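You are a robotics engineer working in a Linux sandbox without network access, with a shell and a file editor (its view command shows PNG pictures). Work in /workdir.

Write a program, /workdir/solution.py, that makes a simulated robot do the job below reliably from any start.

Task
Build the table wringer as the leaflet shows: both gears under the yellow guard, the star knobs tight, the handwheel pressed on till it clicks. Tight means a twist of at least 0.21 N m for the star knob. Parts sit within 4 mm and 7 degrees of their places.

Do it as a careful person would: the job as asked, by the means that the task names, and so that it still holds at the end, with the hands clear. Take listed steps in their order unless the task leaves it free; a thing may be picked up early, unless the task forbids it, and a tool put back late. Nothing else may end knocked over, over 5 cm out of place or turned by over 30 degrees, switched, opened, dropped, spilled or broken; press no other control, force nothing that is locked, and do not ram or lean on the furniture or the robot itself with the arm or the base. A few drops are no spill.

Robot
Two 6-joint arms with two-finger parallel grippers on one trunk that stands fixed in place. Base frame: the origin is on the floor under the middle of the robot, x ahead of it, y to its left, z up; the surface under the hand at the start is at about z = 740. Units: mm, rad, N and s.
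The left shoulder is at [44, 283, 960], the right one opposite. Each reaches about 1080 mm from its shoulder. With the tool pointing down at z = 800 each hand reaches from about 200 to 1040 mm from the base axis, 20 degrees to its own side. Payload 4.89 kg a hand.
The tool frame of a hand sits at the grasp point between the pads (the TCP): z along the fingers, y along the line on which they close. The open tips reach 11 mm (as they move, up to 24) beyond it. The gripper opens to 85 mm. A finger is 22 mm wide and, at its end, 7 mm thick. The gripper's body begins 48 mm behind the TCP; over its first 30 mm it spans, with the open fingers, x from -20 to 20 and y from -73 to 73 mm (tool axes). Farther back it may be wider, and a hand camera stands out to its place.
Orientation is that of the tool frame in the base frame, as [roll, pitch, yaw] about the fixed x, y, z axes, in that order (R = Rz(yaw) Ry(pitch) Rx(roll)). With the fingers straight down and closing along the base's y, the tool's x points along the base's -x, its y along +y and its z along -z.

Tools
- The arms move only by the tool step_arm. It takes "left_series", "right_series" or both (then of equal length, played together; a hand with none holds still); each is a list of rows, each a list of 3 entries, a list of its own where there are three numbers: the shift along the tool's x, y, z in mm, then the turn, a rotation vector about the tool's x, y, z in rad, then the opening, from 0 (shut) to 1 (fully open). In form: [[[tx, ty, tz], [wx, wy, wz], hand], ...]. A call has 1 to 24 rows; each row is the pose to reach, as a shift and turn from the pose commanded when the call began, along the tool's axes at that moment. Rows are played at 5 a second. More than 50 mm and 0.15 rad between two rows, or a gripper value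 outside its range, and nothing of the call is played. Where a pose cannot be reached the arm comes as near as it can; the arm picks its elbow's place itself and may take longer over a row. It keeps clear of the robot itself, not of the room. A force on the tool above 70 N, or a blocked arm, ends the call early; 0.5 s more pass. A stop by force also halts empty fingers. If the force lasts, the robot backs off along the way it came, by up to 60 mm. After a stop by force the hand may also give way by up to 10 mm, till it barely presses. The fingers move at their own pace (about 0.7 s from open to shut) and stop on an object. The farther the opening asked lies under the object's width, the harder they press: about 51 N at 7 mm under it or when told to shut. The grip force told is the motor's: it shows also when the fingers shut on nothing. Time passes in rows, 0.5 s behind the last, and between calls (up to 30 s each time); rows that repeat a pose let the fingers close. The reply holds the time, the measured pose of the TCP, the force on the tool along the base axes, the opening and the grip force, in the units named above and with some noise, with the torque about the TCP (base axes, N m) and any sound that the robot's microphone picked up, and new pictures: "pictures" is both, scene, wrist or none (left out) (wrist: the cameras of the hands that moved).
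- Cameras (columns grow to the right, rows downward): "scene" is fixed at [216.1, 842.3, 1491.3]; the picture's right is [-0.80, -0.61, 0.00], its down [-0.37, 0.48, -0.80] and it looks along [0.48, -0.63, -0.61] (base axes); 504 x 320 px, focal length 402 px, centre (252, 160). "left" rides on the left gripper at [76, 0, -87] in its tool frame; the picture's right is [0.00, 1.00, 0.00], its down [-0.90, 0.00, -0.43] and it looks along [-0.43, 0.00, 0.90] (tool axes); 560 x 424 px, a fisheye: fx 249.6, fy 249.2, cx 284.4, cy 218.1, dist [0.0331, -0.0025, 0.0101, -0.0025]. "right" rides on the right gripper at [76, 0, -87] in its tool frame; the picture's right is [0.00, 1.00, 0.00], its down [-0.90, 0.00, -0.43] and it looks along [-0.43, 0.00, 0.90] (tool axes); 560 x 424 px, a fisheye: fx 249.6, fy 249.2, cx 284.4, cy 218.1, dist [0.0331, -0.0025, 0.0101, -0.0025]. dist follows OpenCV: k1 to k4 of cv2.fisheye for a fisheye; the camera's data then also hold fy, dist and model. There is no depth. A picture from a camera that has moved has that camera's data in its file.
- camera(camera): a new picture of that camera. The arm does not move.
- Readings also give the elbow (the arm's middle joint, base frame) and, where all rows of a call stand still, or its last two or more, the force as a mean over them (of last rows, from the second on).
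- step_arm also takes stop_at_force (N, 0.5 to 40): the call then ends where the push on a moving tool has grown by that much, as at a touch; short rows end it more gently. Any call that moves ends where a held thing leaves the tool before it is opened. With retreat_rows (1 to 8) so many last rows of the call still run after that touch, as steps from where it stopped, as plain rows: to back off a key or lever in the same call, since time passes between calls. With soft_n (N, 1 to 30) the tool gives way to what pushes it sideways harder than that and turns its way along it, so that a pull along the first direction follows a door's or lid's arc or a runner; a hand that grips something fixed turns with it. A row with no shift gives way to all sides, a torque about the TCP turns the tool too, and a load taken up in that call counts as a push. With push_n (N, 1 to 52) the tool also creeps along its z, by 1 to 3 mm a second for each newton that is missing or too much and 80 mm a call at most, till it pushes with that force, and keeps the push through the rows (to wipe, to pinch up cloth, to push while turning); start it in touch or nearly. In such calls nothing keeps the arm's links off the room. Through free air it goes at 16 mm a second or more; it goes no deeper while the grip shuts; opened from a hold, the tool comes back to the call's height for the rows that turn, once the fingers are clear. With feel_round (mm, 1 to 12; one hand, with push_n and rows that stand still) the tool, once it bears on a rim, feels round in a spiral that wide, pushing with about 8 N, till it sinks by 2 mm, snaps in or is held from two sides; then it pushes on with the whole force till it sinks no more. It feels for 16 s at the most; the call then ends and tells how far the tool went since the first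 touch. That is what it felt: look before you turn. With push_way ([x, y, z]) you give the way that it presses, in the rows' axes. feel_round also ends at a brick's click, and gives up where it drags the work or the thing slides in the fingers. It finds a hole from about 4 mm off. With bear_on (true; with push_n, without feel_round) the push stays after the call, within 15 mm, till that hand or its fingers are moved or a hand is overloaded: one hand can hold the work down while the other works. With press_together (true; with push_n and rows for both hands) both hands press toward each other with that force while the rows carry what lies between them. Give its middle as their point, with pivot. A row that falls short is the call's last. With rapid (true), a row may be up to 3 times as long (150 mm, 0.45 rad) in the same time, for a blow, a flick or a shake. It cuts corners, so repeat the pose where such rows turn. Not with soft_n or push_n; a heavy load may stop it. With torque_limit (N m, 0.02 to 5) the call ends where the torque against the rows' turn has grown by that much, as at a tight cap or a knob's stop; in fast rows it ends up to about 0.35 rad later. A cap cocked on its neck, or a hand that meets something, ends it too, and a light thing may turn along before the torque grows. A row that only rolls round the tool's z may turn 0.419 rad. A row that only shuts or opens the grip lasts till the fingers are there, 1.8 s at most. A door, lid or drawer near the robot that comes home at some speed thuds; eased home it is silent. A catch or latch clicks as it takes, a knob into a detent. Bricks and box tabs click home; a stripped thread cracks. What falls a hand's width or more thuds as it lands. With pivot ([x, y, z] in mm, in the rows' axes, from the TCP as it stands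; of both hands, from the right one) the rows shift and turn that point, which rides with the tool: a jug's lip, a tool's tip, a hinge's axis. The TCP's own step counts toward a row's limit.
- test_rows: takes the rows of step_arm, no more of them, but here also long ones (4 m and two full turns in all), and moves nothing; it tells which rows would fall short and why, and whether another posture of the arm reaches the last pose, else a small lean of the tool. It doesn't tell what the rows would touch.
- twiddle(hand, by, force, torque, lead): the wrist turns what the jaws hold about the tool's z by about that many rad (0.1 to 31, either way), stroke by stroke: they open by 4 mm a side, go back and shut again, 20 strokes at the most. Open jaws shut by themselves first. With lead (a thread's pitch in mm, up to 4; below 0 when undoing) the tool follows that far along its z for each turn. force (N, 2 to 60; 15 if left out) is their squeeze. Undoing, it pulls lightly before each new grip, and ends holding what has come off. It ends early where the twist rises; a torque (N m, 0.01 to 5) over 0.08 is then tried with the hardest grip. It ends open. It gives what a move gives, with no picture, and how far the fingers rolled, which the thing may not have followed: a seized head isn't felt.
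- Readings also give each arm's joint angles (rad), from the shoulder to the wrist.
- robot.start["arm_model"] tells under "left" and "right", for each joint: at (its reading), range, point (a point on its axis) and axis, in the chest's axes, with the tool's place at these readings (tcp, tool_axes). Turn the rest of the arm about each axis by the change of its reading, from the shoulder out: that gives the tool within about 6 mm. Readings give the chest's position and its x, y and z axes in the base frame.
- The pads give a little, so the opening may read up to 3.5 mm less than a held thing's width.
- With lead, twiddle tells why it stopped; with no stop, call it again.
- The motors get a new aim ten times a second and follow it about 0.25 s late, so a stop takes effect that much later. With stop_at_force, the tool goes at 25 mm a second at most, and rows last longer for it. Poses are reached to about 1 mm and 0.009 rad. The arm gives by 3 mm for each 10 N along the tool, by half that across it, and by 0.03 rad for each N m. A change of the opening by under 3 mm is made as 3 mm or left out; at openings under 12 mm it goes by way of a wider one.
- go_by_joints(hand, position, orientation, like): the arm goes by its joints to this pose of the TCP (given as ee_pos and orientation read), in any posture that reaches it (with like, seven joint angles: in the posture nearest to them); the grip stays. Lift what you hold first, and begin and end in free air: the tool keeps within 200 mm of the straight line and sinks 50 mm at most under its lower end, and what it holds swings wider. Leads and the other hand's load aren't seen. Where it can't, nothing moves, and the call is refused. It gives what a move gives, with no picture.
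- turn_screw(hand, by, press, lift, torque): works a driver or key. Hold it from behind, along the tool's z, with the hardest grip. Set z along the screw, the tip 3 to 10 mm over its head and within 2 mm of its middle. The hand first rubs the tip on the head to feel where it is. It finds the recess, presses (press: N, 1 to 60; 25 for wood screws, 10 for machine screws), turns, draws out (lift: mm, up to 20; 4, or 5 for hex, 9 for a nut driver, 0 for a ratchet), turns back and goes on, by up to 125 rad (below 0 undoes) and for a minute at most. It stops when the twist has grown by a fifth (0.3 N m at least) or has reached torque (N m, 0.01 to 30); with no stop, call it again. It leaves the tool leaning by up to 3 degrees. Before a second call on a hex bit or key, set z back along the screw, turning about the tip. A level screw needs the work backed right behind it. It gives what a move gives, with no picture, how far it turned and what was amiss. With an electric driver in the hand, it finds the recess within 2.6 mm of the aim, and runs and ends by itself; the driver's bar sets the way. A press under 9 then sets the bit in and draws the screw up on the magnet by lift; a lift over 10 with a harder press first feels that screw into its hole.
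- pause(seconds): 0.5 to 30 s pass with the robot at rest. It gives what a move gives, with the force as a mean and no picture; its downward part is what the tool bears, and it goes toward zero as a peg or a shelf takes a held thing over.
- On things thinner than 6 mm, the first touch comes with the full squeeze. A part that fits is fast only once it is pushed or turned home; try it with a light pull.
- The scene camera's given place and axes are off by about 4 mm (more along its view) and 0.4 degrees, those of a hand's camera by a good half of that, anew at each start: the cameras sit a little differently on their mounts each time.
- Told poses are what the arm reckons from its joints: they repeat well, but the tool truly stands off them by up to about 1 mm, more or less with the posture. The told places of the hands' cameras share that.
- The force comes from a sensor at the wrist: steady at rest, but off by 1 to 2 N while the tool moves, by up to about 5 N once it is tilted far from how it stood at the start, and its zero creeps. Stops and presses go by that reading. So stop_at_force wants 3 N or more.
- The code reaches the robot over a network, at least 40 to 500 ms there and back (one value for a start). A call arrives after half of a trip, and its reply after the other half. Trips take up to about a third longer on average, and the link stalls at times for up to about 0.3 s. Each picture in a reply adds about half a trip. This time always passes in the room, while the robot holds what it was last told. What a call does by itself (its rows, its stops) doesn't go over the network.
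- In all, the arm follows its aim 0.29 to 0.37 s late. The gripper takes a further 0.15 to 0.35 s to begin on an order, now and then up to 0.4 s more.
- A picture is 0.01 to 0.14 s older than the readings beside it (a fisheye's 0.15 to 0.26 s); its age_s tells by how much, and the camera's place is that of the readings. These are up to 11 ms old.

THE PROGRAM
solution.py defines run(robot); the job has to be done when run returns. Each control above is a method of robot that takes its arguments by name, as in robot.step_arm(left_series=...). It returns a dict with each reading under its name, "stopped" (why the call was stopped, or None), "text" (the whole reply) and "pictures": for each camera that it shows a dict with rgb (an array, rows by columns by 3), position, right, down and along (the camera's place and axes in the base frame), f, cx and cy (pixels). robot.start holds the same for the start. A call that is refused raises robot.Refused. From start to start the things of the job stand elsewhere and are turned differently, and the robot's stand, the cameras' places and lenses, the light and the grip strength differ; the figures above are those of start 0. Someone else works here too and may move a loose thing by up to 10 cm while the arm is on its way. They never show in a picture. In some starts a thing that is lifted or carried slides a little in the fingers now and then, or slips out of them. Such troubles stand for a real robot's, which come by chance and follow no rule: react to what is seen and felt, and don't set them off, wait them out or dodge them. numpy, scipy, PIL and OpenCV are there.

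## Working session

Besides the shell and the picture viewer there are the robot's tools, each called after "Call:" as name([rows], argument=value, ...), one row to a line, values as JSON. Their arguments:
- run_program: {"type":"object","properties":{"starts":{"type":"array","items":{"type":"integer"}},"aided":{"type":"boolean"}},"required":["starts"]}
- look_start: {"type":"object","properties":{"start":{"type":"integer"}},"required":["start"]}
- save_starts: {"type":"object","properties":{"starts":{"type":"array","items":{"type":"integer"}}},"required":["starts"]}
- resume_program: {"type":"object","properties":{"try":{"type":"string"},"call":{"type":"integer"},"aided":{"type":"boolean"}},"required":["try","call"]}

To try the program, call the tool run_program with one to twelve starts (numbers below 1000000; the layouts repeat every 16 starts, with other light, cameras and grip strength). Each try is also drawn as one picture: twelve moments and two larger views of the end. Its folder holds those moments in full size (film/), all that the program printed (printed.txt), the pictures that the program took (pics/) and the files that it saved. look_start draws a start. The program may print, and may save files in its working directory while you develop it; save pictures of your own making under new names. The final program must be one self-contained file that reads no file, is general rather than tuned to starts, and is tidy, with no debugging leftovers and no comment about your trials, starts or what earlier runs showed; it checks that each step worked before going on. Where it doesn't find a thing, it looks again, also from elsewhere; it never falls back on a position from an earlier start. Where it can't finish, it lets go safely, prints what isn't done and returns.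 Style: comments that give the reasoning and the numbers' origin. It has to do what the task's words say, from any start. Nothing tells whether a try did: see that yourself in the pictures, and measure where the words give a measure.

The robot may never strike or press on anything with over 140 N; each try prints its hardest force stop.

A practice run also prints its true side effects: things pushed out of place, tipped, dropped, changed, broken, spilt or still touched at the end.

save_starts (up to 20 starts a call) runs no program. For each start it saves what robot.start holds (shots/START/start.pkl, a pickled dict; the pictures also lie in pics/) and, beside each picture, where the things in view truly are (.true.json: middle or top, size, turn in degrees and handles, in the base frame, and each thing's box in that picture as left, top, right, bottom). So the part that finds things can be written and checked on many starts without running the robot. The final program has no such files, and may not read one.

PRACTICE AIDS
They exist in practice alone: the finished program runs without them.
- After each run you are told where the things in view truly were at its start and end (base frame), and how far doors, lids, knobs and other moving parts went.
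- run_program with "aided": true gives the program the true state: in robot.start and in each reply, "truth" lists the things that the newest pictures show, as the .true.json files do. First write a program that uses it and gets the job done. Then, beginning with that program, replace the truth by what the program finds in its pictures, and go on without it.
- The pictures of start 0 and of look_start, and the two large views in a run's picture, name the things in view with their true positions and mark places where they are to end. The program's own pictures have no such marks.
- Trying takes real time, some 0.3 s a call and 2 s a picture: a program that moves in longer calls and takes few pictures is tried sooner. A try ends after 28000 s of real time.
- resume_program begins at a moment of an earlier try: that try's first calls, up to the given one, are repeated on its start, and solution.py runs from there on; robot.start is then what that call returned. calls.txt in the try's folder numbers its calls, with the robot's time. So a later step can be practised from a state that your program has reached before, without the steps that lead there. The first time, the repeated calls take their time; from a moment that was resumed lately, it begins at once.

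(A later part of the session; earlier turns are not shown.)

```bash
cd /workdir/dev/src; cat 40_view.py 50_arm.py
```

```text
# ---------------------------------------------------------------- pictures

# Ranges of hue (degrees), saturation and brightness, as the parts look beside the grey table.
COLOURS = {"green": ((95, 180), (0.15, 1), (0, 1.3)),
           "blue": ((195, 230), (0.4, 1), (0.2, 3)),
           "red": ((-20, 18), (0.4, 1), (0.1, 3)),
           "bronze": ((20, 55), (0.45, 1), (0.2, 3)),
           "yellow": ((39, 60), (0.55, 1), (0.45, 3)),
           "wood": ((20, 45), (0.33, 0.72), (0.55, 3)),
           "cream": ((20, 100), (0.045, 0.25), (0.95, 3)),
           "black": ((-60, 300), (0, 1), (0, 0.65))}


class View:
    """One picture of a hand's fisheye camera, with what is needed to measure in it."""

    def __init__(self, picture, arm):
        self.arm, self.rgb = arm, np.asarray(picture["rgb"])
        self.told = np.eye(4)
        u, _, v = np.linalg.svd(np.array([picture[k] for k in ("right", "down", "along")]).T)
        self.told[:3, :3], self.told[:3, 3] = u @ v, picture["position"]
        self.tool, self.opening = arm.pose, arm.opening
        self.focal = np.array([picture["f"], picture["fy"]])
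        self.centre = np.array([picture["cx"], picture["cy"]])
        self.bend = np.r_[np.array(picture["dist"])[::-1], 1]
        self.smooth = cv2.GaussianBlur(self.rgb.astype(np.float32), (0, 0), 0.7)

    @property
    def pose(self):
        return self.told @ self.arm.mount

    @property
    def eye(self):
        return self.pose[:3, 3]

    def pixels(self, points):
        seen = carry(inv(self.pose), points)
        off = norm(seen[..., :2]) + 1e-9
        angle = np.minimum(np.arctan2(off, seen[..., 2]), 1.5)  # the lens ends well before
        bent = angle * np.polyval(self.bend, angle ** 2)
        return self.centre + self.focal * seen[..., :2] * (bent / off)[..., None]

    def clear(self):
        """Mask of the pixels that show the room: inside the lens circle and off the fingers."""
        mask = np.zeros(self.rgb.shape[:2], np.uint8)
        cv2.circle(mask, tuple(self.centre.astype(int).tolist()), int(self.focal[0] * 1.1), 1, -1)
        mask[:4] = mask[-4:] = mask[:, :4] = mask[:, -4:] = 0
        palm = ((0, -60), (0, -90), 14, 20)
        for (a, b, radius, width), s in itertools.product(
                finger_links(self.opening) + [palm, ((15, -62), (30, -90), 13, 20)], BOTH):
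            ends = np.linspace(a, b, 4)
            for pair in zip(ends, ends[1:]):
                corners = np.array([(i * width, s * (y + j * radius), z + k * radius)
                                    for y, z in pair for i in BOTH for j in BOTH for k in BOTH])
                hull = cv2.convexHull(self.pixels(carry(self.tool, corners)).astype(np.int32))
                cv2.fillConvexPoly(mask, hull, 0)
        return cv2.erode(mask, np.ones((5, 5), np.uint8)).astype(np.float32)

    def shows(self, points):
        return sample(self.clear, self.pixels(points)) > 0.99

    def tones(self):
        """Hue, saturation and brightness of each pixel, taking the table round it as white."""
        def terms(pixels):  # lamps and lens shade the table smoothly
            u, v = np.moveaxis((pixels - self.centre) / self.focal, -1, 0)
            return np.stack([np.ones_like(u), u, v, u * u, u * v, v * v], -1)
        ground = ground_grid(TABLE, 15.0)[5:-7, 7:-7].reshape(-1, 3)
        pixels = self.pixels(ground[self.shows(ground)])
        logs = np.log(sample(self.smooth, pixels) + 1)
        tints = logs - logs.mean(1, keepdims=True)
        miss = norm(tints - np.median(tints, 0))
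        grey = miss <= max(0.05, np.median(miss))  # most of what lies there is bare table
        pixels, logs = pixels[grey], logs[grey]
        white = np.median(logs, 0)
        for share in (70, 80, 80):
            miss = norm(logs - white)
            bare = miss <= np.percentile(miss, share)
            factors = np.linalg.lstsq(terms(pixels[bare]), logs[bare], rcond=None)[0]
            white = terms(pixels) @ factors
        everywhere = np.indices(self.rgb.shape[1::-1]).T
        white = np.exp(np.clip(terms(everywhere) @ factors, white.min(0), white.max(0)))
        tones = cv2.cvtColor((self.smooth / white).astype(np.float32), cv2.COLOR_RGB2HSV)
        tones[..., 0] = (tones[..., 0] + 60) % 360 - 60  # so that red is one range
        return tones

    def coloured(self, colour):
        """Mask of the pixels of a colour.  Steel mirrors the table; its rims show as thin lines."""
        if colour == "steel":
            bright, patch = np.log(self.tones[..., 2] + 0.05), np.ones((5, 5), np.uint8)
            lines = (cv2.morphologyEx(bright, cv2.MORPH_CLOSE, patch)
                     - cv2.morphologyEx(bright, cv2.MORPH_OPEN, patch))
            return (cv2.blur(lines, (3, 3)) > 0.07) & (self.tones[..., 1] < 0.25)
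        low, high = np.array(COLOURS[colour]).T
        return np.all((self.tones >= low) & (self.tones <= high), 2)

    def covered(self, things, margin=2, colour=None):
        """Mask of the pixels that things take up, or their solids of one colour, with a margin."""
        mask = np.zeros(self.rgb.shape[:2], np.uint8)
        for thing in things:
            for prism in thing.shape.solids:
                if colour not in (None, prism.colour or thing.colour):
                    continue
                corners = carry(thing.pose, prism.corners)
                # The lens bends long edges, so points along them go into the hull too.
                points = [np.linspace(corners, np.roll(corners, k, 0), 5) for k in (1, len(corners) // 2)]
                hull = cv2.convexHull(self.pixels(np.reshape(points, (-1, 3))).round().astype(np.int32))
                cv2.fillConvexPoly(mask, hull, 1)
        return cv2.dilate(mask, np.ones((2 * margin + 1,) * 2, np.uint8)) > 0

    def outlined(self, things, margin, screens):
        """Mask of the pixels within a margin of the things' visible edges."""
        mask = np.zeros(self.rgb.shape[:2], np.uint8)
        for thing in things:
            edges = thing.shape.points[visible_edges(thing.shape, thing.pose, self, screens)]
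            mask[tuple(self.pixels(carry(thing.pose, edges)).round().astype(int).T[::-1])] = 1
        return cv2.dilate(mask, np.ones((2 * margin + 1,) * 2, np.uint8)) > 0

    def edges_near(self, pixels, normals, reach):
        """Offset along each normal of the likeliest edge within reach, and its contrast."""
        steps = np.arange(-reach - 1, reach + 1.01, 0.5)
        lines = pixels[:, None] + steps[None, :, None] * normals[:, None]
        aside = (normals[:, ::-1] * [1, -1])[:, None]
        colours = sum(sample(self.smooth, lines + k * aside, cv2.INTER_CUBIC) for k in (-1, 0, 1))
        change = (colours[:, 2:] - colours[:, :-2]) / 3
        grey = change.mean(2, keepdims=True)
        # A change of hue counts more than one of brightness, which shadows make too.
        contrast = np.sqrt(grey[..., 0] ** 2 + 3 * np.sum((change - grey) ** 2, 2))
        before, at, after = contrast[:, :-2], contrast[:, 1:-1], contrast[:, 2:]
        steps = steps[2:-2]
        merit = (np.sqrt(np.minimum(at, 40)) * np.exp(-0.85 * (steps / reach) ** 2)
                 * ((at >= after) & (at > before)))
        best = np.arange(len(pixels)), merit.argmax(1)
        before, at, after = before[best], at[best], after[best]
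        fine = np.clip((before - after) / np.minimum(before - 2 * at + after, -1e-6), -1, 1)
        return steps[best[1]] + fine / 4, at * (merit[best] > 0)


def ground_grid(height, step):
    """Points on a level plane over the part of the table that the arms can reach."""
    x, y = np.meshgrid(np.arange(570, 1160, step), np.arange(-705, 705, step), indexing="ij")
    return np.dstack([x, y, np.full(x.shape, height)])


def sample(image, pixels, how=cv2.INTER_LINEAR):
    """The image's values at an array of pixel places; zero outside it."""
    if not pixels.size:
        return np.zeros(pixels.shape[:-1] + image.shape[2:], np.float32)
    places = pixels.reshape(len(pixels), -1, 2).astype(np.float32)
    return cv2.remap(image, places, None, how).reshape(pixels.shape[:-1] + image.shape[2:])


def visible_edges(shape, pose, view, screens):
    """Indices of a shape's edge points that a view shows; screens are things that may hide them."""
    seen = shape.outline(carry(inv(pose), view.eye))
    points = carry(pose, shape.points[seen])
    keep = view.shows(points) & (points[:, 2] > TABLE + 0.5)  # shadows blur a foot's edge
    for thing in screens:
        back = inv(thing.pose)
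        keep[keep] = ~thing.shape.hides(carry(back, points[keep]), carry(back, view.eye))
    return seen[keep]


def edge_offsets(shape, pose, view, seen, reach):
    """For edge points: place, pixels to the picture's edge, weight, and pixels per mm of shift."""
    points = carry(pose, shape.points[seen])
    pixels = view.pixels(points)
    slopes = (view.pixels(points[:, None] + 0.1 * np.eye(3)) - pixels[:, None]) / 0.1
    along = np.einsum("ni,nij->nj", shape.along[seen] @ pose[:3, :3].T, slopes)
    length = norm(along) + 1e-9
    normals = along[:, ::-1] * [1, -1] / length[:, None]
    offsets, contrast = view.edges_near(pixels, normals, reach)
    # Faint edges count less, and so do points that crowd into the same pixel.
    share = np.minimum(1, length)
    return (points, offsets, share, np.clip((contrast - 2) / 15, 0, 1),
            np.einsum("nij,nj->ni", slopes, normals))


def fit(shape, pose, views, doubt, reaches=(6, 4, 2.5, 1.5), screens=(), axes=None, mount=False):
    """Moves a shape till its edges lie on those of the pictures.

    `doubt` is how far off the pose may be: three shifts and three turns, along and about
    `axes` (else the base's axes through the shape).  With `mount`, the place of the
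    camera on the hand is fitted too.  Gives the pose and the share of edges found.
    """
    if axes is None:
        axes = shift(carry(pose, shape.middle))
    mount_doubt = [2.5] * 3 + [0.005] * 3  # from the robot's description
    scale = np.r_[doubt, mount_doubt] if mount else np.array(doubt, float)
    moved, found = np.zeros(len(scale)), 0.0
    if mount:
        moved[6:] = twist(views[0].arm.mount) / scale[6:]
    start = inv(axes) @ pose
    for number, reach in enumerate(reaches):
        if number % 2 == 0:
            seen = [visible_edges(shape, pose, view, screens) for view in views]
        rows = []
        for view, indices in zip(views, seen):
            if len(indices) < 5:
                continue
            points, offsets, share, weight, pull = edge_offsets(shape, pose, view, indices, reach)
            columns = []
            for frame, sign in [(axes, 1), (view.pose, -1)][:1 + mount]:
                local = sign * pull @ frame[:3, :3]
                columns += [local, np.cross(carry(inv(frame), points), local)]
            rows.append(np.column_stack([offsets, share, weight] + columns))
        if not rows:
            return pose, 0.0
        rows = np.vstack(rows)
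        offsets, share, weight, slopes = rows[:, 0], rows[:, 1], rows[:, 2], rows[:, 3:] * scale
        step = np.zeros(len(scale))
        for _ in range(8):  # least squares, with less and less say for edges that do not fit
            miss = offsets - slopes @ step
            weighted = slopes.T * (0.5 * share * weight / (1 + (4 * miss / reach) ** 2))
            step = np.linalg.solve(weighted @ slopes + np.eye(len(scale)),
                                   weighted @ offsets - moved)
        moved += step
        pose = axes @ untwist(moved[:6] * scale[:6]) @ start
        if mount:
            views[0].arm.mount = untwist(moved[6:] * scale[6:])
        found = np.average(np.sqrt(weight) * (np.abs(miss) < 1), weights=share + 1e-9)
    return pose, found


# ---------------------------------------------------------------- one arm

class Arm:
    """Readings, kinematics and plain moves of one arm."""

    def __init__(self, robot, side):
        self.robot, self.side = robot, side
        self.mount = np.eye(4)  # correction to the camera's told place
        self.load, self.in_hand = None, None  # the part held, and its pose in the tool frame
        self.asked = FULL_OPENING  # the opening that goes with every row
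        self.clicks = 0  # how many were heard during this arm's moves
        self.read(robot.start)
        model = robot.start["arm_model"][side]
        points, axes = np.array(model["point"]), np.array(model["axis"])
        self.ranges = np.delete(model["range"], 2, 0)  # the third joint is a fixed one
        self.foot = robot.start["chest position"] + points[0] @ robot.start["chest axes"]
        self.sense = np.sign(axes[0, 2])  # the two arms mirror each other
        flat = points - np.outer(points @ axes[1], axes[1])
        self.upper, self.fore = norm(flat[3] - flat[1]), norm(flat[4] - flat[3])
        self.wrist = (points[6] - points[5]) @ axes[5] * -self.sense
        self.hand = (model["tcp"] - points[5]) @ np.array(model["tool_axes"][2])
        self.aside = (points[6] - points[0]) @ axes[1]

    def read(self, reply):
        self.stopped = reply.get("stopped")
        self.clicks += any(sound in str(reply.get("heard")) for sound in ("snap", "click"))
        self.pose = shift(reply[self.side + "_ee_pos"])
        self.pose[:3, :3] = Rotation.from_euler("xyz", reply[self.side + "_orientation"]).as_matrix()
        self.force = np.array(reply[self.side + "_contact_force"])
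        self.moment = np.array(reply[self.side + "_moment"])
        self.opening = float(np.clip(reply[self.side + "_opening"], 0, FULL_OPENING))
        self.squeeze = reply[self.side + "_gripper_force"]
        if self.load:
            self.load.pose = self.pose @ self.in_hand

    # The shoulder turns an upright plane in which upper arm, forearm and the first wrist
    # link move; the hand stands off that plane by `aside`.  So the joints have a closed form.

    def joints(self, poses, checked=True):
        """Joint angles for tool poses, elbow up; if `checked`, NaN where the arm cannot take a pose."""
        across, along = poses[..., :3, 0], poses[..., :3, 2]
        centre = poses[..., :3, 3] - self.hand * along - self.foot
        with np.errstate(invalid="ignore"):
            heading = (np.arctan2(centre[..., 1], centre[..., 0])
                       - np.arcsin(self.aside / norm(centre[..., :2])))
            ahead, left = plane_axes(heading)
            pitch = np.arctan2(-np.sum(along * ahead, -1), -along[..., 2])
            link = ahead * np.cos(pitch)[..., None] - Z * np.sin(pitch)[..., None]
            end = centre - self.wrist * link
            out, up = np.sum(end * ahead, -1), end[..., 2]
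            bend = (out ** 2 + up ** 2 - self.upper ** 2 - self.fore ** 2) / (2 * self.upper * self.fore)
            elbow = np.arccos(bend if checked else np.clip(bend, -1, 1))
            lift = np.arctan2(out, up) - np.arctan2(self.fore * np.sin(elbow),
                                                    self.upper + self.fore * np.cos(elbow))
            lean = np.arcsin(np.sum(along * left, -1))
            roll = np.arctan2(np.sum(across * np.cross(link, along), -1), -np.sum(across * link, -1))
            joints = np.stack([self.sense * heading, lift, elbow, lift + elbow - pitch,
                               np.pi / 2 - self.sense * lean, self.sense * roll], -1)
            # A lean of 90 degrees lines up two wrist joints, where the arm cannot steer.
            good = (np.all((joints > self.ranges[:, 0] + 0.05) & (joints < self.ranges[:, 1] - 0.05), -1)
                    & (np.abs(lean) < 76 * DEG))
        return np.where(good[..., None], joints, np.nan) if checked else joints

    def skeleton(self, joints):
        """Tool poses for rows of joint angles, and balls that cover the forearm and wrist."""
        q = joints.T[..., None]
        ahead, left = plane_axes(self.sense * joints[:, 0])
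        pitch, lean, roll = q[1] + q[2] - q[3], self.sense * (np.pi / 2 - q[4]), self.sense * q[5]
        elbow = self.foot + self.upper * (np.sin(q[1]) * ahead + np.cos(q[1]) * Z)
        end = elbow + self.fore * (np.sin(q[1] + q[2]) * ahead + np.cos(q[1] + q[2]) * Z)
        link = ahead * np.cos(pitch) - Z * np.sin(pitch)
        along = (-Z * np.cos(pitch) - ahead * np.sin(pitch)) * np.cos(lean) + left * np.sin(lean)
        across = -link * np.cos(roll) + np.cross(link, along) * np.sin(roll)
        corner = end + self.aside * left
        centre = corner + self.wrist * link
        poses = np.tile(np.eye(4), (len(joints), 1, 1))
        poses[:, :3] = np.stack([across, np.cross(along, across), along,
                                 centre + self.hand * along], -1)
        outward = -np.sign(self.aside) * left
        middles = np.concatenate([np.linspace(elbow, end, 10), np.linspace(end + 22 * outward, corner, 5),
                                  np.linspace(corner - 22 * link, centre, 4)]).transpose(1, 0, 2)
        return poses, np.dstack([middles, np.full(middles.shape[:2], 46.0)])  # the links' radius

    def balls(self, joints, opening, loaded=False):
        """Balls over arm and hand, and over what it holds if `loaded`, for rows of joint angles."""
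        poses, links = self.skeleton(joints)
        riders = hand_balls(round(opening))
        if loaded and self.load:
            riders = np.vstack([riders, carry_balls(self.in_hand, self.load.shape.balls)])
        return np.concatenate([carry_balls(poses, riders), links], 1)

    def strain(self, poses):
        """How awkward poses are for the arm: 0 is easy, 1 poor, infinity out of reach."""
        joints = self.joints(poses)
        elbow, lean, roll = joints[..., 2], joints[..., 4] - np.pi / 2, joints[..., 5]
        strain = (np.maximum(0, (0.7 - elbow) / 0.4) ** 2  # a straight elbow leaves no room to adjust
                  + np.maximum(0, np.abs(lean) / 0.5 - 1) ** 2 / 2 + (roll / np.pi) ** 4)
        return np.where((elbow > 0.25) & (np.abs(roll) < 2.95), strain, np.inf)

    def behind(self, tool):
        """From where the empty hand comes to a grip: 65 mm back along its fingers, if in reach."""
        for distance in (65, 50, 35):
            pose = tool @ shift(-Z * distance)
            if self.joints(pose)[2] > 0.3:
                break
        return pose

    def rows(self, poses, origin=None):
        """Rows for step_arm.  Counting them from the measured pose makes up for the arm's sag."""
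        back = inv(self.pose if origin is None else origin)
        return [[six[:3].tolist(), six[3:].tolist(), self.asked / FULL_OPENING]
                for six in (twist(back @ pose) for pose in poses)]

    def play(self, poses, **options):
        """Runs through poses, a row each; says whether the last was reached."""
        return play_together([self], [poses], **options)

    def line(self, pose, step=20.0, **options):
        return self.play(between(self.pose, pose, step), **options)

    def push(self, way, force, rows=5, **options):
        """Presses along a direction in the room, following whatever gives."""
        self.play([self.pose] * rows, push_n=force, push_way=(way @ self.pose[:3, :3]).tolist(), **options)

    def grip(self, opening):
        self.asked = float(np.clip(opening, 0, FULL_OPENING))
        self.play([self.pose])

    def holds(self):
        """Whether something keeps the fingers from the opening asked."""
        return self.opening > self.asked + 2.5 and self.squeeze > 10

    def look(self):
        return View(self.robot.camera(camera=self.side)["pictures"][self.side], self)


def play_together(arms, ways, origin=None, **options):
    """Runs arms through equally many poses each; says whether the last was reached."""
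    for first in range(0, len(ways[0]), 20):  # 20 rows stay under a half turn
        series = {arm.side + "_series": arm.rows(way[first:first + 20], origin) for arm, way in zip(arms, ways)}
        reply = arms[0].robot.step_arm(**series, **options)
        for arm in arms:
            arm.read(reply)
            if arm.load and not arm.holds():  # the grip may only have faltered
                arm.read(arm.robot.pause(seconds=1))
            if arm.load and not arm.holds():
                raise Trouble(f"the {arm.load.kind.name} slipped out of the hand")
        if reply["stopped"] or any("out of reach" in key for key in reply):
            return False
    return True


def plane_axes(heading):
    """The level directions along and to the left of a heading."""
    cos, sin, zero = np.cos(heading), np.sin(heading), np.zeros_like(heading)
    return np.stack([cos, sin, zero], -1), np.stack([-sin, cos, zero], -1)
```

```bash
cd /workdir/dev/src; cat 60_parts.py
```

```text
# ---------------------------------------------------------------- the parts

PLAY = 11.0  # by so much the fingers open beyond a part's width
ROOMY = 25.0  # gap kept on the way from place to place


class Thing:
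    """Something that stands in the room."""

    colour = "wood"  # that of the stands
    hints = ()  # poses at which to look first, while it is not sure where it is

    def __init__(self, shape, pose):
        self.shape, self.pose = shape, pose

    @property
    def middle(self):
        return carry(self.pose, self.shape.middle)

    @property
    def balls(self):
        return carry_balls(self.pose, self.shape.balls)

    def widened(self, margin):
        """A box round it, with a margin."""
        return Thing(Shape([box(*zip(self.shape.low - margin, self.shape.high + margin))], 100), self.pose)

    def gaps(self, balls):
        """Distance from each ball to the boxes round this thing's solids."""
        middles, radii = carry(inv(self.pose), balls[..., :3]), balls[..., 3]
        gaps = box_distance(middles, self.shape.low, self.shape.high) - radii
        near, boxes = gaps < ROOMY, self.shape.boxes
        gaps[near] = box_distance(middles[near][:, None], boxes[:, 0], boxes[:, 1]).min(1) - radii[near]
        return gaps


class Part(Thing):
    def __init__(self, kind, pose):
        super().__init__(kind.shape, pose)
        self.kind, self.colour = kind, kind.colour
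        self.laid_out = self.taken_from = pose  # where it stood by itself at first, and last
        self.seat = None  # its pose in the frame, once it is built in


def box_distance(points, low, high):
    return norm(np.maximum(0, np.maximum(low - points, points - high)))


class Grip:
    """A way to hold a part: the tool's pose in the part's frame, and what speaks against it."""

    def __init__(self, pose, width=0.0, cost=0.0, fits=True, skew=0.0):
        self.pose, self.width, self.cost = pose, width, cost
        self.fits = fits  # whether the part can go into the frame like this
        self.skew = skew  # the closing pads turn the part on the table by this much
        self.opening = width + PLAY + 30 * abs(np.sin(skew))

    def moved(self, motion, cost):
        return Grip(motion @ self.pose, self.width, self.cost + cost, self.fits)


def astride(closing, middle, width, lean, past):
    """The two tool poses whose pads close on two parallel faces, with the tips `past` a point.

    They lean about the line on which the pads close, which leaves these flat on the faces.
    """
    along = carry(turn(lean * closing), -Z)
    poses = np.array([shift(middle + along * (past - tip_reach(width)))] * 2)
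    poses[:, :3, :3] = [np.c_[np.cross(side * closing, along), side * closing, along] for side in BOTH]
    return poses


def grips(closing, middle, width, floor, leans=range(-60, 61, 10), cost=0.0, fits=True, skew=0.0):
    """Grips from above; a lean adds up to 170 mm of reach.

    The tips go up to 11 mm past `middle`, but no corner of theirs below `floor`.
    """
    return [Grip(pose, width, cost + (lean / (45 * DEG)) ** 2, fits, skew)
            for lean in np.array(leans) * DEG
            for pose in astride(closing, middle, width, lean,
                                min(11, (middle[2] - floor - 11 * abs(np.sin(lean))) / np.cos(lean)))]


def spare_grips(closing, middle, width, leans=range(-180, 180, 15)):
    """Grips from every side, deep and shallow, for a part that has fallen."""
    return [Grip(pose, width, 4 - past / 8, False) for lean in leans for past in (9, 4, -1)
            for pose in astride(closing, middle, width, lean * DEG, past)]


def block_grips(height, floor):
    """A block goes in held by its flanges; the other grips only fetch it from awkward places."""
    middle, steep = (0, 0, height), [s * lean for s in BOTH for lean in (35, 42, 48, 54)]
    found = grips(X, middle, 24, floor) + grips(Y, middle, 35.4, 2.5, cost=0.5, fits=False)
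    for closing, width in (X, 24), (Y, 35.4):
        found += spare_grips(closing, middle, width)
        for skew in (-25, -13, 13, 25):
            found += grips(closing, middle, width, 2.5, steep, 1 + abs(skew) / 25, False, skew * DEG)
    return found


def plank_grips(size, height, floor, places, price):
    """Across a long part; the farther from its middle, the more it hangs."""
    width, thickness = size
    found = [grip for x in places for grip in grips(Y, (x, 0, height), width, floor, cost=abs(x) / price)]
    for x in (-50, 0, 50):  # after a fall also from below, or by its faces
        found += spare_grips(Y, (x, 0, height), width, range(-180, 180, 20))
        found += [grip.moved(shift(thickness / 2 * Z) @ turn(s * np.pi / 2 * X), 1) for s in BOTH
                  for grip in spare_grips(Y, (x, 0, width / 2 - 12), thickness, (-30, 0, 30))]
    return found


def roller_grips():
    """Square to the axis, so that it cannot roll out; shallow where something lies beside it."""
    return ([grip for x in (0, -25, 25, -45, 45) for floor in (-9, -3)
             for grip in grips(Y, (x, 0, 0), 36, floor, [0], abs(x) / 20 + (floor + 9) / 2)]
            + [grip for x in (-55, 0, 55) for grip in spare_grips(Y, (x, 0, 0), 36, (-40, -20, 20, 40))
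               if grip.cost < 4])


def guard_grips():
    return (grips(Y, (-2, 0, 77), 52, 55) + spare_grips(Y, (0, 0, 75), 52) + spare_grips(Y, (0, 0, 14), 52)
            + [grip for y in (-17, 17) for grip in grips(X, (0, y, 75), 24, 55, cost=1, fits=False)
               + spare_grips(X, (0, y, 75), 24)])


def knob_grips():
    """The less the hand leans, the truer it feels the twist."""
    middle = (0, 0, 12.5)
    return ([grip for lean in range(-30, 31, 10)
             for grip in grips(Y, middle, KNOB_WIDTH, 4, [lean], abs(lean) / 20)]
            + grips(Y, middle, KNOB_WIDTH, 4, fits=False) + spare_grips(Y, middle, KNOB_WIDTH))


def wheel_grips():
    """By the rim, best at the top as it is laid out; by the handle or the hub, if it has fallen flat."""
    found = [grip.moved(turn(angle * DEG * X), min(3, abs(angle) / 40)) for angle in range(-40, 221, 20)
             for grip in grips(X, (0, 0, 36), 13.4, 25, [0])]
    for angle in np.arange(0, 180, 20) * DEG:
        found += [grip.moved(shift(28, 36, -2) @ turn(angle * X) @ turn(np.pi / 2 * Y), 3)
                  for grip in grips(Y, (0, 0, 0), 13, -14, range(-50, 51, 25), fits=False)]
        found += [grip.moved(turn(angle * X) @ turn(-np.pi / 2 * Y), 3)
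                  for grip in grips(Y, (0, 0, 11), 25, 7.3, (-15, 0, 15), fits=False)]
    return found


class Kind:
    """What all parts of one sort share.

    `stands` and `falls` name directions of the part that may point down: with the first it can be
    put on the table, best of all with the very first; with the others it may happen to land.
    """

    def __init__(self, name, shape, colour, count, holds, level, order=1, axis=Z, rest=0.0,
                 stands=(-Z,), falls=()):
        self.name, self.shape, self.colour, self.count = name, shape, colour, count
        self.level = level  # height over its origin of the outline that shows best from above
        self.rest = rest  # height of its origin over the table as it is laid out
        self.body = np.vstack([prism.corners for prism in shape.solids if not prism.colour])
        self.marks = [prism for prism in shape.solids if prism.colour in COLOURS]  # tell end from end
        self.colours = [colour] + [prism.colour for prism in self.marks]
        self.period = 2 * np.pi / (min(order, 6) if axis is Z else 1)  # of its look from above
        self.copies = np.array([turn(axis * 2 * np.pi * i / order) for i in range(order)])
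        self.spins = axis * (order >= ROUND)  # the axis about which any turn is as good
        self.long = shape.size.max() > 150
        # Turned half round, most parts have nearly the same outline.
        self.twins = [about((self.body.min(0) + self.body.max(0)) / 2, turn(np.pi * axis))
                      for axis in (0 * X, X, Y, Z)]
        turns = [tilt(down, -Z) for down in (*stands, *falls)]
        self.lies = [shift(-shape.underside(pose) * Z) @ pose for pose in turns]
        self.stands = self.lies[:len(stands)]
        itself = Thing(shape, np.eye(4))  # a hand from any side may be stopped by the part itself
        self.holds = sorted(
            (grip for grip in holds if grip.fits
             or itself.gaps(carry_balls(grip.pose, hand_balls(round(grip.opening)))).min() > 0),
            key=lambda grip: grip.cost)


KNOB_WIDTH = 31.5  # as the fingers read it, however they meet the lobes
ROUND = 24  # a round part is tried in steps of 15 degrees
FRAME = Kind("frame", frame_shape(), "green", 1, [], 12)
BRONZE = Kind("bronze block", bronze_shape(), "bronze", 2, block_grips(7, 2.5), 11, 2,
              stands=(-Z, X, Y, Z))
PAN = Kind("drip pan", pan_shape(), "steel", 1, plank_grips((56, 16), 10, 3, range(-60, 61, 20), 50), 12, 2,
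           falls=(Y, Z))
CREAM, BLUE = (Kind(colour + " roller", roller_shape(colour == "cream"), colour, 1, roller_grips(),
                    0, 2 * ROUND, X, 25.5, stands=(), falls=(-Z,)) for colour in ("cream", "blue"))
BLACK = Kind("black block", black_shape(), "black", 2, block_grips(14, 8.5), 15, 2, stands=(-Z, X, Y),
             falls=((9.5, 0, 8.1), (0, 9.5, 13.8), (8, 0, -5), (0, 8, -5.3), Z))  # on its pin or its legs
SPRING = Kind("spring", spring_shape(), "red", 2,
              grips(Y, (0, 0, 12), 17, 4) + spare_grips(Y, (0, 0, 11), 17), 12, ROUND, stands=(-Z, X),
              falls=(Z,))
SPRING.copies = np.vstack([SPRING.copies, SPRING.copies @ about(SPRING.shape.middle, turn(np.pi * X))])
GUARD = Kind("guard", guard_shape(), "yellow", 1, guard_grips(), 88, stands=(-Z, -X, X, Y, -Y), falls=(Z,))
BAR = Kind("top bar", plate_shape(250.5, 57.5, 12, [(s * POST_X, t * STUD_Y) for s in BOTH for t in BOTH]),
           "green", 1, plank_grips((57.5, 12), 7, 2.5, (0, -20, 20), 25), 10, 2, falls=(Y, Z))
KNOB = Kind("star knob", knob_shape(), "black", 2, knob_grips(), 14, ROUND,
            stands=(-Z, X, Z), falls=((6.5, 0, -7.5),))
BOARD = Kind("feed board", plate_shape(200, 58, 8, [(s * LEG_X, 0) for s in BOTH]), "wood", 2,
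             plank_grips((58, 8), 4, -0.5, (0,), 1) + grips(Y, (0, 0, 4), 58, 1, cost=1), 7, 2, rest=12.0,
             falls=(Y, Z))
WHEEL = Kind("handwheel", wheel_shape(), "red", 1, wheel_grips(), 0, rest=53.0,
             stands=(-X,), falls=[(87, -34, 0)] + [carry(turn(i * 30 * DEG * X), Z) for i in range(12)])
WHEEL.twins = [turn(np.pi * side * Z) @ turn(i * 20 * DEG * X) for side in (0, 1) for i in range(18)]
```

```bash
cd /workdir/dev/src; cat 65_search.py
```

```text
# ---------------------------------------------------------------- finding parts

CELL = 3.0  # of the map from above; about two pixels
TABLE_TOP = Thing(Shape([box((590, 1070), span(680), (-1, 0))], 100), shift(TABLE * Z))  # roughly, to the leaflet
FLAT = np.array([8, 8, 0.01, 1e-4, 1e-4, 0.2])  # how far off a part may be that stands on the table


def footprint(shape, lie, level):
    """A kernel for the map from above: positive on a shape's cut at a level, negative round it."""
    half = int(norm(shape.size) / 2 / CELL) + 6
    inside = np.zeros((2 * half + 1,) * 2, np.uint8)
    for prism in shape.solids:
        corners = carry(lie, prism.corners)
        if corners[:, 2].min() <= level <= corners[:, 2].max():
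            cells = 16 * (corners[:, 1::-1] / CELL + half)
            cv2.fillConvexPoly(inside, cv2.convexHull(cells.round().astype(np.int32)), 1, shift=4)
    inside = cv2.dilate(inside, cv2.getStructuringElement(cv2.MORPH_ELLIPSE, (3, 3)))  # for blur
    around = cv2.dilate(inside, cv2.getStructuringElement(cv2.MORPH_ELLIPSE, (9, 9))) - inside
    return (inside / inside.sum() - around / around.sum()).astype(np.float32)


def patches(kind, views, known):
    """Where the views show patches of a kind's colour and outline: for each, poses to try."""
    lie, level = shift(kind.rest * Z), kind.rest + kind.level
    grid = ground_grid(TABLE + level, CELL)
    votes, weights = np.zeros((2, *grid.shape[:2]), np.float32)
    for view in views:
        pixels = view.pixels(grid)
        weight = (sample(view.clear * ~view.covered(known), pixels)
                  * (300 / norm(grid - view.eye)) ** 3)  # near views are sharper and steeper
        votes += weight * sample(np.float32(view.coloured(kind.colour)), pixels)
        weights += weight
    chart = votes / (weights + 0.05)
    length = kind.shape.size[:2].max()
    yaws = np.arange(0, kind.period - 0.01, np.pi / max(6, int(length / 8)))
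    scores = np.array([cv2.filter2D(chart, -1, footprint(kind.shape, turn(yaw * Z) @ lie, level))
                       for yaw in yaws])
    best = scores.max(0)
    least = max(0.15, 0.6 * best.max())
    for _ in range(5):
        row, column = np.unravel_index(best.argmax(), best.shape)
        if best[row, column] < least:
            break
        near = norm(grid - grid[row, column]) < max(20, length / 3)
        best[near] = 0
        poses = [on_table(*grid[near][score[near].argmax(), :2], yaw) @ lie
                 for yaw, score in zip(yaws, scores)]
        if length > 60:  # a long patch tells the heading but for a half turn, and its ends poorly
            first = scores[:, row, column].argmax()
            ends = poses[first % round(np.pi / yaws[1])::round(np.pi / yaws[1])]
            poses = [pose @ shift(slide * X) for pose in ends for slide in (0, -12, 12)]
        yield poses


def best_fit(kind, guesses, views, known):
    """Fits a kind's edges from several first guesses; gives the best pose and the share found."""
    middle = carry(guesses[0], kind.shape.middle)
    views = sorted((view for view in views if view.shows(middle[None])[0]),
                   key=lambda view: norm(view.eye - middle))[:4]
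    screens = [thing for thing in known if norm(thing.middle - middle) < 350]
    marks = [(view, np.float32(view.coloured(mark.colour)), mark.corners.mean(0)[None])
             for view in views for mark in kind.marks]

    def merit(result):
        pose, found = result
        return found + sum(0.3 / len(marks) * sample(mask, view.pixels(carry(pose, point)))[0]
                           for view, mask, point in marks)

    pose, _ = max((fit(kind.shape, guess, views, FLAT, (6, 4, 3, 2), screens) for guess in guesses), key=merit)
    pose, found = fit(kind.shape, pose, views, FLAT, (3, 2, 1.5), screens)
    if kind is FRAME and views:  # it is sought before the cameras are calibrated, so they disagree
        found = np.mean([fit(kind.shape, pose, [view], [2, 2, 2, 0.01, 0.01, 0.01], (5, 3, 2, 1.5), screens)[1]
                         for view in views])
    return pose, found


def unexplained(colour, view, known):
    """Mask of the pixels of a colour that no known thing accounts for."""
    mask = view.coloured(colour)
    for own in COLOURS:  # the ranges overlap
        if np.any(mask & view.coloured(own)):
            mask &= ~(view.coloured(own) & view.covered(known, colour=own))
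    return mask * view.clear


def lumps(kind, views, known, places):
    """Clouds of points where the views agree on an unexplained part's colour; near some places first."""
    grid = np.array([ground_grid(TABLE + height, 5.0) for height in range(4, 190, 7)])
    votes = np.zeros((*grid.shape[:3], 2), np.float32)
    for view in views:
        mask = np.dstack([unexplained(kind.colour, view, known), view.clear])
        votes += [sample(mask, pixels) for pixels in view.pixels(grid)]
    score = ndimage.uniform_filter(votes[..., 0] / (votes[..., 1] + 1), (1, 3, 3))
    score *= 1 - (grid[..., 2] - TABLE) / 1000  # of the points on one sight line, the lowest is likeliest
    nearby = 1 / (1 + np.min([norm(grid - place) for place in places], 0) / 150)
    clouds = []
    while score.max() > 0.25 and len(clouds) < 8:
        peak = np.unravel_index((score * (score > 0.25) * nearby).argmax(), score.shape)
        labels = ndimage.label(ndimage.maximum_filter(score, (1, 5, 5)) > 0.8 * score[peak])[0]
        own = labels == labels[peak]
        clouds.append(grid[own & (score > 0.8 * score[own].max())])
        score[own | (norm(grid[..., :2] - clouds[-1].mean(0)[:2]) < 40)] = 0
    return clouds


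def judge(kind, views, known):
    """A function that rates the result of a fit from 0 to 1, by edges and by colour alike.

    The colour counts as far as there is more of it just inside the outline than just outside.
    """
    if kind.colour == "steel":
        return lambda result: result[1]
    masks = []
    for view, colour in itertools.product(views, kind.colours):
        own = unexplained(colour, view, known) > 0
        masks.append((view, colour, own, (view.clear > 0) & (own | ~view.coloured(colour))))

    def merit(result):
        part, inside, outside = Part(kind, result[0]), [[0]], [[0]]
        bands = {view: view.outlined([part], 4, known) for view in views}
        for view, colour, own, telling in masks:
            band = bands[view] & telling
            inside.append(own[band & view.covered([part], 0, colour)])
            outside.append(own[band & view.covered([part], 5, colour) & ~view.covered([part], 0)])
        return (result[1] + np.concatenate(inside).mean() - np.concatenate(outside).mean()) / 2

    return merit


def tangent_planes(kind, cloud, view, known):
    """Planes (outward normal, offset) through the eye that touch a part's patch of colour."""
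    middle, half = cloud.mean(0), norm(kind.shape.size) * 0.75
    screen = shift(middle) @ tilt(Z, unit(middle - view.eye))  # square to the line of sight
    places = np.mgrid[-half:half, -half:half, :1].reshape(3, *[int(np.ceil(2 * half))] * 2).transpose(1, 2, 0)
    patch = sample(unexplained(kind.colour, view, known), view.pixels(carry(screen, places))) > 0.5
    labels = ndimage.label(ndimage.binary_dilation(patch, iterations=int(half / 20)))[0] * patch
    votes = np.bincount(labels.ravel(), np.exp(-(3 * norm(places) / half) ** 2).ravel())[1:]
    if not len(votes):
        return np.zeros((0, 4))
    ways = plane_axes(np.arange(16) * np.pi / 8)[0]
    slopes = (places[labels == 1 + votes.argmax()] @ ways.T).max(0) / norm(middle - view.eye)
    normals = (ways - slopes[:, None] * Z) @ screen[:3, :3].T / np.hypot(1, slopes)[:, None]
    return np.c_[normals, normals @ view.eye]


def attitudes(kind, cloud, views, known):
    """Poses, of any orientation, in which a part just fills its patches of colour."""
    planes = np.vstack([tangent_planes(kind, cloud, view, known) for view in views])
    normals, offsets = planes[:, :3], planes[:, 3] - planes[:, :3] @ cloud.mean(0)
    corners = kind.body[ConvexHull(kind.body).vertices] - kind.shape.middle
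    solver = np.linalg.solve(normals.T @ normals + 0.05 * np.eye(3), normals.T).T

    def misfit(turns):
        room = offsets - (normals @ turns @ corners.T).max(-1)
        shifts = room @ solver
        for _ in range(6):  # where the part is hidden, its patch ends too early
            shifts += np.clip(room - shifts @ normals.T, -1.5, 3) @ solver
        return np.log1p((room - shifts @ normals.T) ** 2 / 2).sum(-1), shifts

    random, turns = np.random.default_rng(0), np.zeros((0, 3, 3))
    tries = Rotation.random(2000, random).as_matrix()
    for rotation in tries[misfit(tries)[0].argsort()[:600]]:  # the 24 best that differ by over 30 degrees
        if len(turns) < 24 and np.all(np.einsum("nij,cij->nc", turns, rotation @ kind.copies[:, :3, :3]) < 2.73):
            turns = np.vstack([turns, [rotation]])
    for spread in 0.15, 0.08, 0.04, 0.02:
        if spread * kind.shape.size.max() > 3.5:  # the fit of the edges does the rest
            tries = Rotation.from_rotvec(random.normal(0, spread, (60, 3))).as_matrix()[:, None] @ turns
            turns = tries[misfit(tries)[0].argmin(0), np.arange(len(turns))]
    poses = np.array([shift(cloud.mean(0) + way) for way in misfit(turns)[1]])
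    poses[:, :3, :3] = turns
    return list(poses @ shift(-kind.shape.middle))


def slants(view, known):
    """Per pixel, a quadratic form that is 1 along a sharp edge of no known thing and -1 across it."""
    logs = np.log(view.smooth + 30)
    logs -= cv2.GaussianBlur(logs, (0, 0), 2)  # takes out shading and shadows
    dx, dy = (cv2.Scharr(logs, -1, *order) / 32 for order in ((1, 0), (0, 1)))
    xx, xy, yy = (cv2.GaussianBlur(both.mean(2), (0, 0), 0.8) for both in (dx * dx, dx * dy, dy * dy))
    telling = view.clear * view.covered([TABLE_TOP]) * ~view.outlined(known, 3, known)
    form = np.dstack([yy - xx, -2 * xy, -2 * xy, xx - yy]) * (telling / (xx + yy + 0.02 ** 2))[..., None]
    return cv2.GaussianBlur(form, (0, 0), 1.5)


def along_edges(shape, place, views, known):
    """Poses near a place in which a long part's edges run along unexplained edges in the pictures.

    This needs no colour, so it also finds the mirroring pan and the green bar on the green frame.
    """
    step = 4.0
    grid = np.r_[place[:2] - 220, TABLE - 2 * step] + step * np.moveaxis(np.indices((110, 110, 55)), 0, -1)
    solid = grid[..., 2] < TABLE
    for thing in known:
        near = box_distance(carry(inv(thing.pose), grid), thing.shape.low, thing.shape.high) == 0
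        solid[near] |= thing.shape.holds(carry(inv(thing.pose), grid[near]))
    field = np.zeros((*solid.shape, 3, 3), np.float32)  # the same forms, for directions in the room
    for view in views:
        pixels = view.pixels(grid)
        slopes = np.float32(np.stack(np.gradient(pixels, axis=(0, 1, 2)), -2))
        slopes /= np.sqrt(np.sum(slopes ** 2, (-1, -2), keepdims=True) / 2) + 1e-9
        forms = sample(slants(view, known), pixels).reshape(*solid.shape, 2, 2)
        field += slopes @ forms @ np.swapaxes(slopes, -1, -2) / len(views)
    field[solid] = -0.2 * np.eye(3)
    picks = np.linspace(0, len(shape.points) - 1, 60).astype(int)

    def support(field, turns, middles):
        points, ways = (rows @ np.swapaxes(turns, 1, 2)
                        for rows in (shape.points[picks] - shape.middle, shape.along[picks]))
        cells = np.rint((points + middles[:, None] - grid[0, 0, 0]) / step).astype(int)
        forms = field[tuple(np.moveaxis(np.clip(cells, 0, np.array(solid.shape) - 1), -1, 0))]
        return np.einsum("npi,npij,npj->n", ways, forms, ways)

    # Many poses are tried at random; the best are shaken about, ever more gently, in an ever sharper field.
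    random = np.random.default_rng(0)
    turns = Rotation.from_euler("xyz", random.uniform(-1, 1, (60000, 3)) * [np.pi, 0.9, np.pi]).as_matrix()
    middles = np.r_[place[:2], TABLE + 85] + random.uniform(-1, 1, (60000, 3)) * [120, 120, 80]
    for blur, count in (2.5, 3000), (2, 1000), (1.5, 500), (1, 300), (0.5, 200):
        soft = ndimage.gaussian_filter(field, (blur, blur, blur, 0, 0))
        scores = support(soft, turns, middles)
        best = scores.argsort()[-count:]
        turns, middles, scores = turns[best], middles[best], scores[best]
        for _ in range(30):
            turned = turns @ Rotation.from_rotvec(random.normal(0, blur, (count, 3)) * [0.12, 0.025, 0.025]).as_matrix()
            moved = middles + np.einsum("nij,nj->ni", turns, random.normal(0, blur, (count, 3)) * [4, 2, 2])
            tried = support(soft, turned, moved)
            better = tried > scores
            turns[better], middles[better], scores[better] = turned[better], moved[better], tried[better]
    poses = []
    for i in np.argsort(-scores):  # the best that differ
        pose = shift(middles[i] - turns[i] @ shape.middle)
        pose[:3, :3] = turns[i]
        if all(norm(carry(pose, shape.middle) - carry(other, shape.middle)) > 5
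               or np.abs(pose.T @ other).diagonal()[:3].min() < 0.99 for other in poses):
            poses.append(pose)
    return poses[:16]


def open_side(pose, views, known):
    """The pan's pose or that turned over: only its open side shows the edges of its floor."""
    def vote(pose):
        screens = [Thing(PAN.shape, pose), *known]
        seen = sum(len(visible_edges(PAN_FLOOR, pose, view, screens)) for view in views)
        return seen * (fit(PAN_FLOOR, pose, views, [0.5] * 3 + [0.005] * 3, (3, 2), screens)[1] - 0.3)

    return max(pose, pose @ PAN.twins[1], key=vote)


def floors(point, known):
    """Heights of the table and of the tops of known things under a point."""
    tops = [TABLE]
    for thing in known:
        for prism in thing.shape.solids:
            top = carry(thing.pose, prism.corners)[:, 2].max()
            if top < point[2] and thing.gaps(np.array([[*point[:2], top, 0]]))[0] < 1:
                tops.append(top)
    return {TABLE, max(tops)}


def clearance(shape, pose, known):
    """The gap between a shape and what is nearest to it; below 0 as far as it reaches into that."""
    points = carry(pose, shape.points)
    gaps = [points[:, 2].min() - TABLE]
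    for thing in known:
        local = carry(inv(thing.pose), points)
        gaps += [(local @ prism.normals.T - prism.offsets).max(1).min() for prism in thing.shape.solids]
    return min(gaps)


def free_fit(kind, guesses, views, known):
    """Fits a part that may lie anyhow; gives the best pose and its merit."""
    shape, judged = kind.shape, judge(kind, views, known)
    doubt = [4] * 3 + [8 / shape.size.max()] * 3

    def merit(result):  # nothing floats, and nothing lies in something else
        return judged(result) - max(0, abs(clearance(shape, result[0], known)) - 2.5) / 25

    def rank(result):  # of two poses that fit as well, the one that explains more edges is right
        edges = sum(len(visible_edges(shape, result[0], view, known)) for view in views)
        return merit(result) + 0.15 * np.log1p(edges * result[1])

    def best(poses):
        return sorted((fit(shape, pose, views, doubt, (6, 4, 3, 2, 1.5), known) for pose in poses),
                      key=rank, reverse=True)[:4]

    likeliest = best(guesses)[:max(2, 16 // len(kind.twins))]
    results, level = best(pose @ twin for pose, _ in likeliest for twin in kind.twins), []
    for pose, _ in results:  # if it nearly rests on one of its sides, it does so exactly
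        up = max((lie[2, :3] for lies in kind.lies for lie in lies @ kind.copies), key=lambda up: up @ pose[2, :3])
        middle = carry(pose, shape.middle)
        pose = about(middle, tilt(pose[:3, :3] @ up, Z)) @ pose
        level += [fit(shape, shift((floor - shape.underside(pose)) * Z) @ pose, views, FLAT, (5, 3, 2, 1.5), known)
                  for floor in floors(middle, known)]
    flat = max(level, key=rank)
    pose, found = flat if rank(flat) > rank(results[0]) - 0.1 else results[0]
    if kind is PAN:
        pose = open_side(pose, views, known)
    elif kind in (BAR, BOARD) and pose[2, 2] < 0:  # their two faces are alike
        pose = pose @ kind.twins[1]
    return pose, merit((pose, found))


def first_guesses(kind, place, views, known):
    """Poses to try for a part that may lie anyhow near a place."""
    guesses = along_edges(kind.shape, place, views, known) if kind.long else []
    for lump in lumps(kind, views, known, [place])[:2] if kind is not PAN else []:
        if norm(lump.mean(0) - place) < 100 + kind.shape.size.max() / 2:
            guesses += attitudes(kind, lump, views, known)
    return guesses
```

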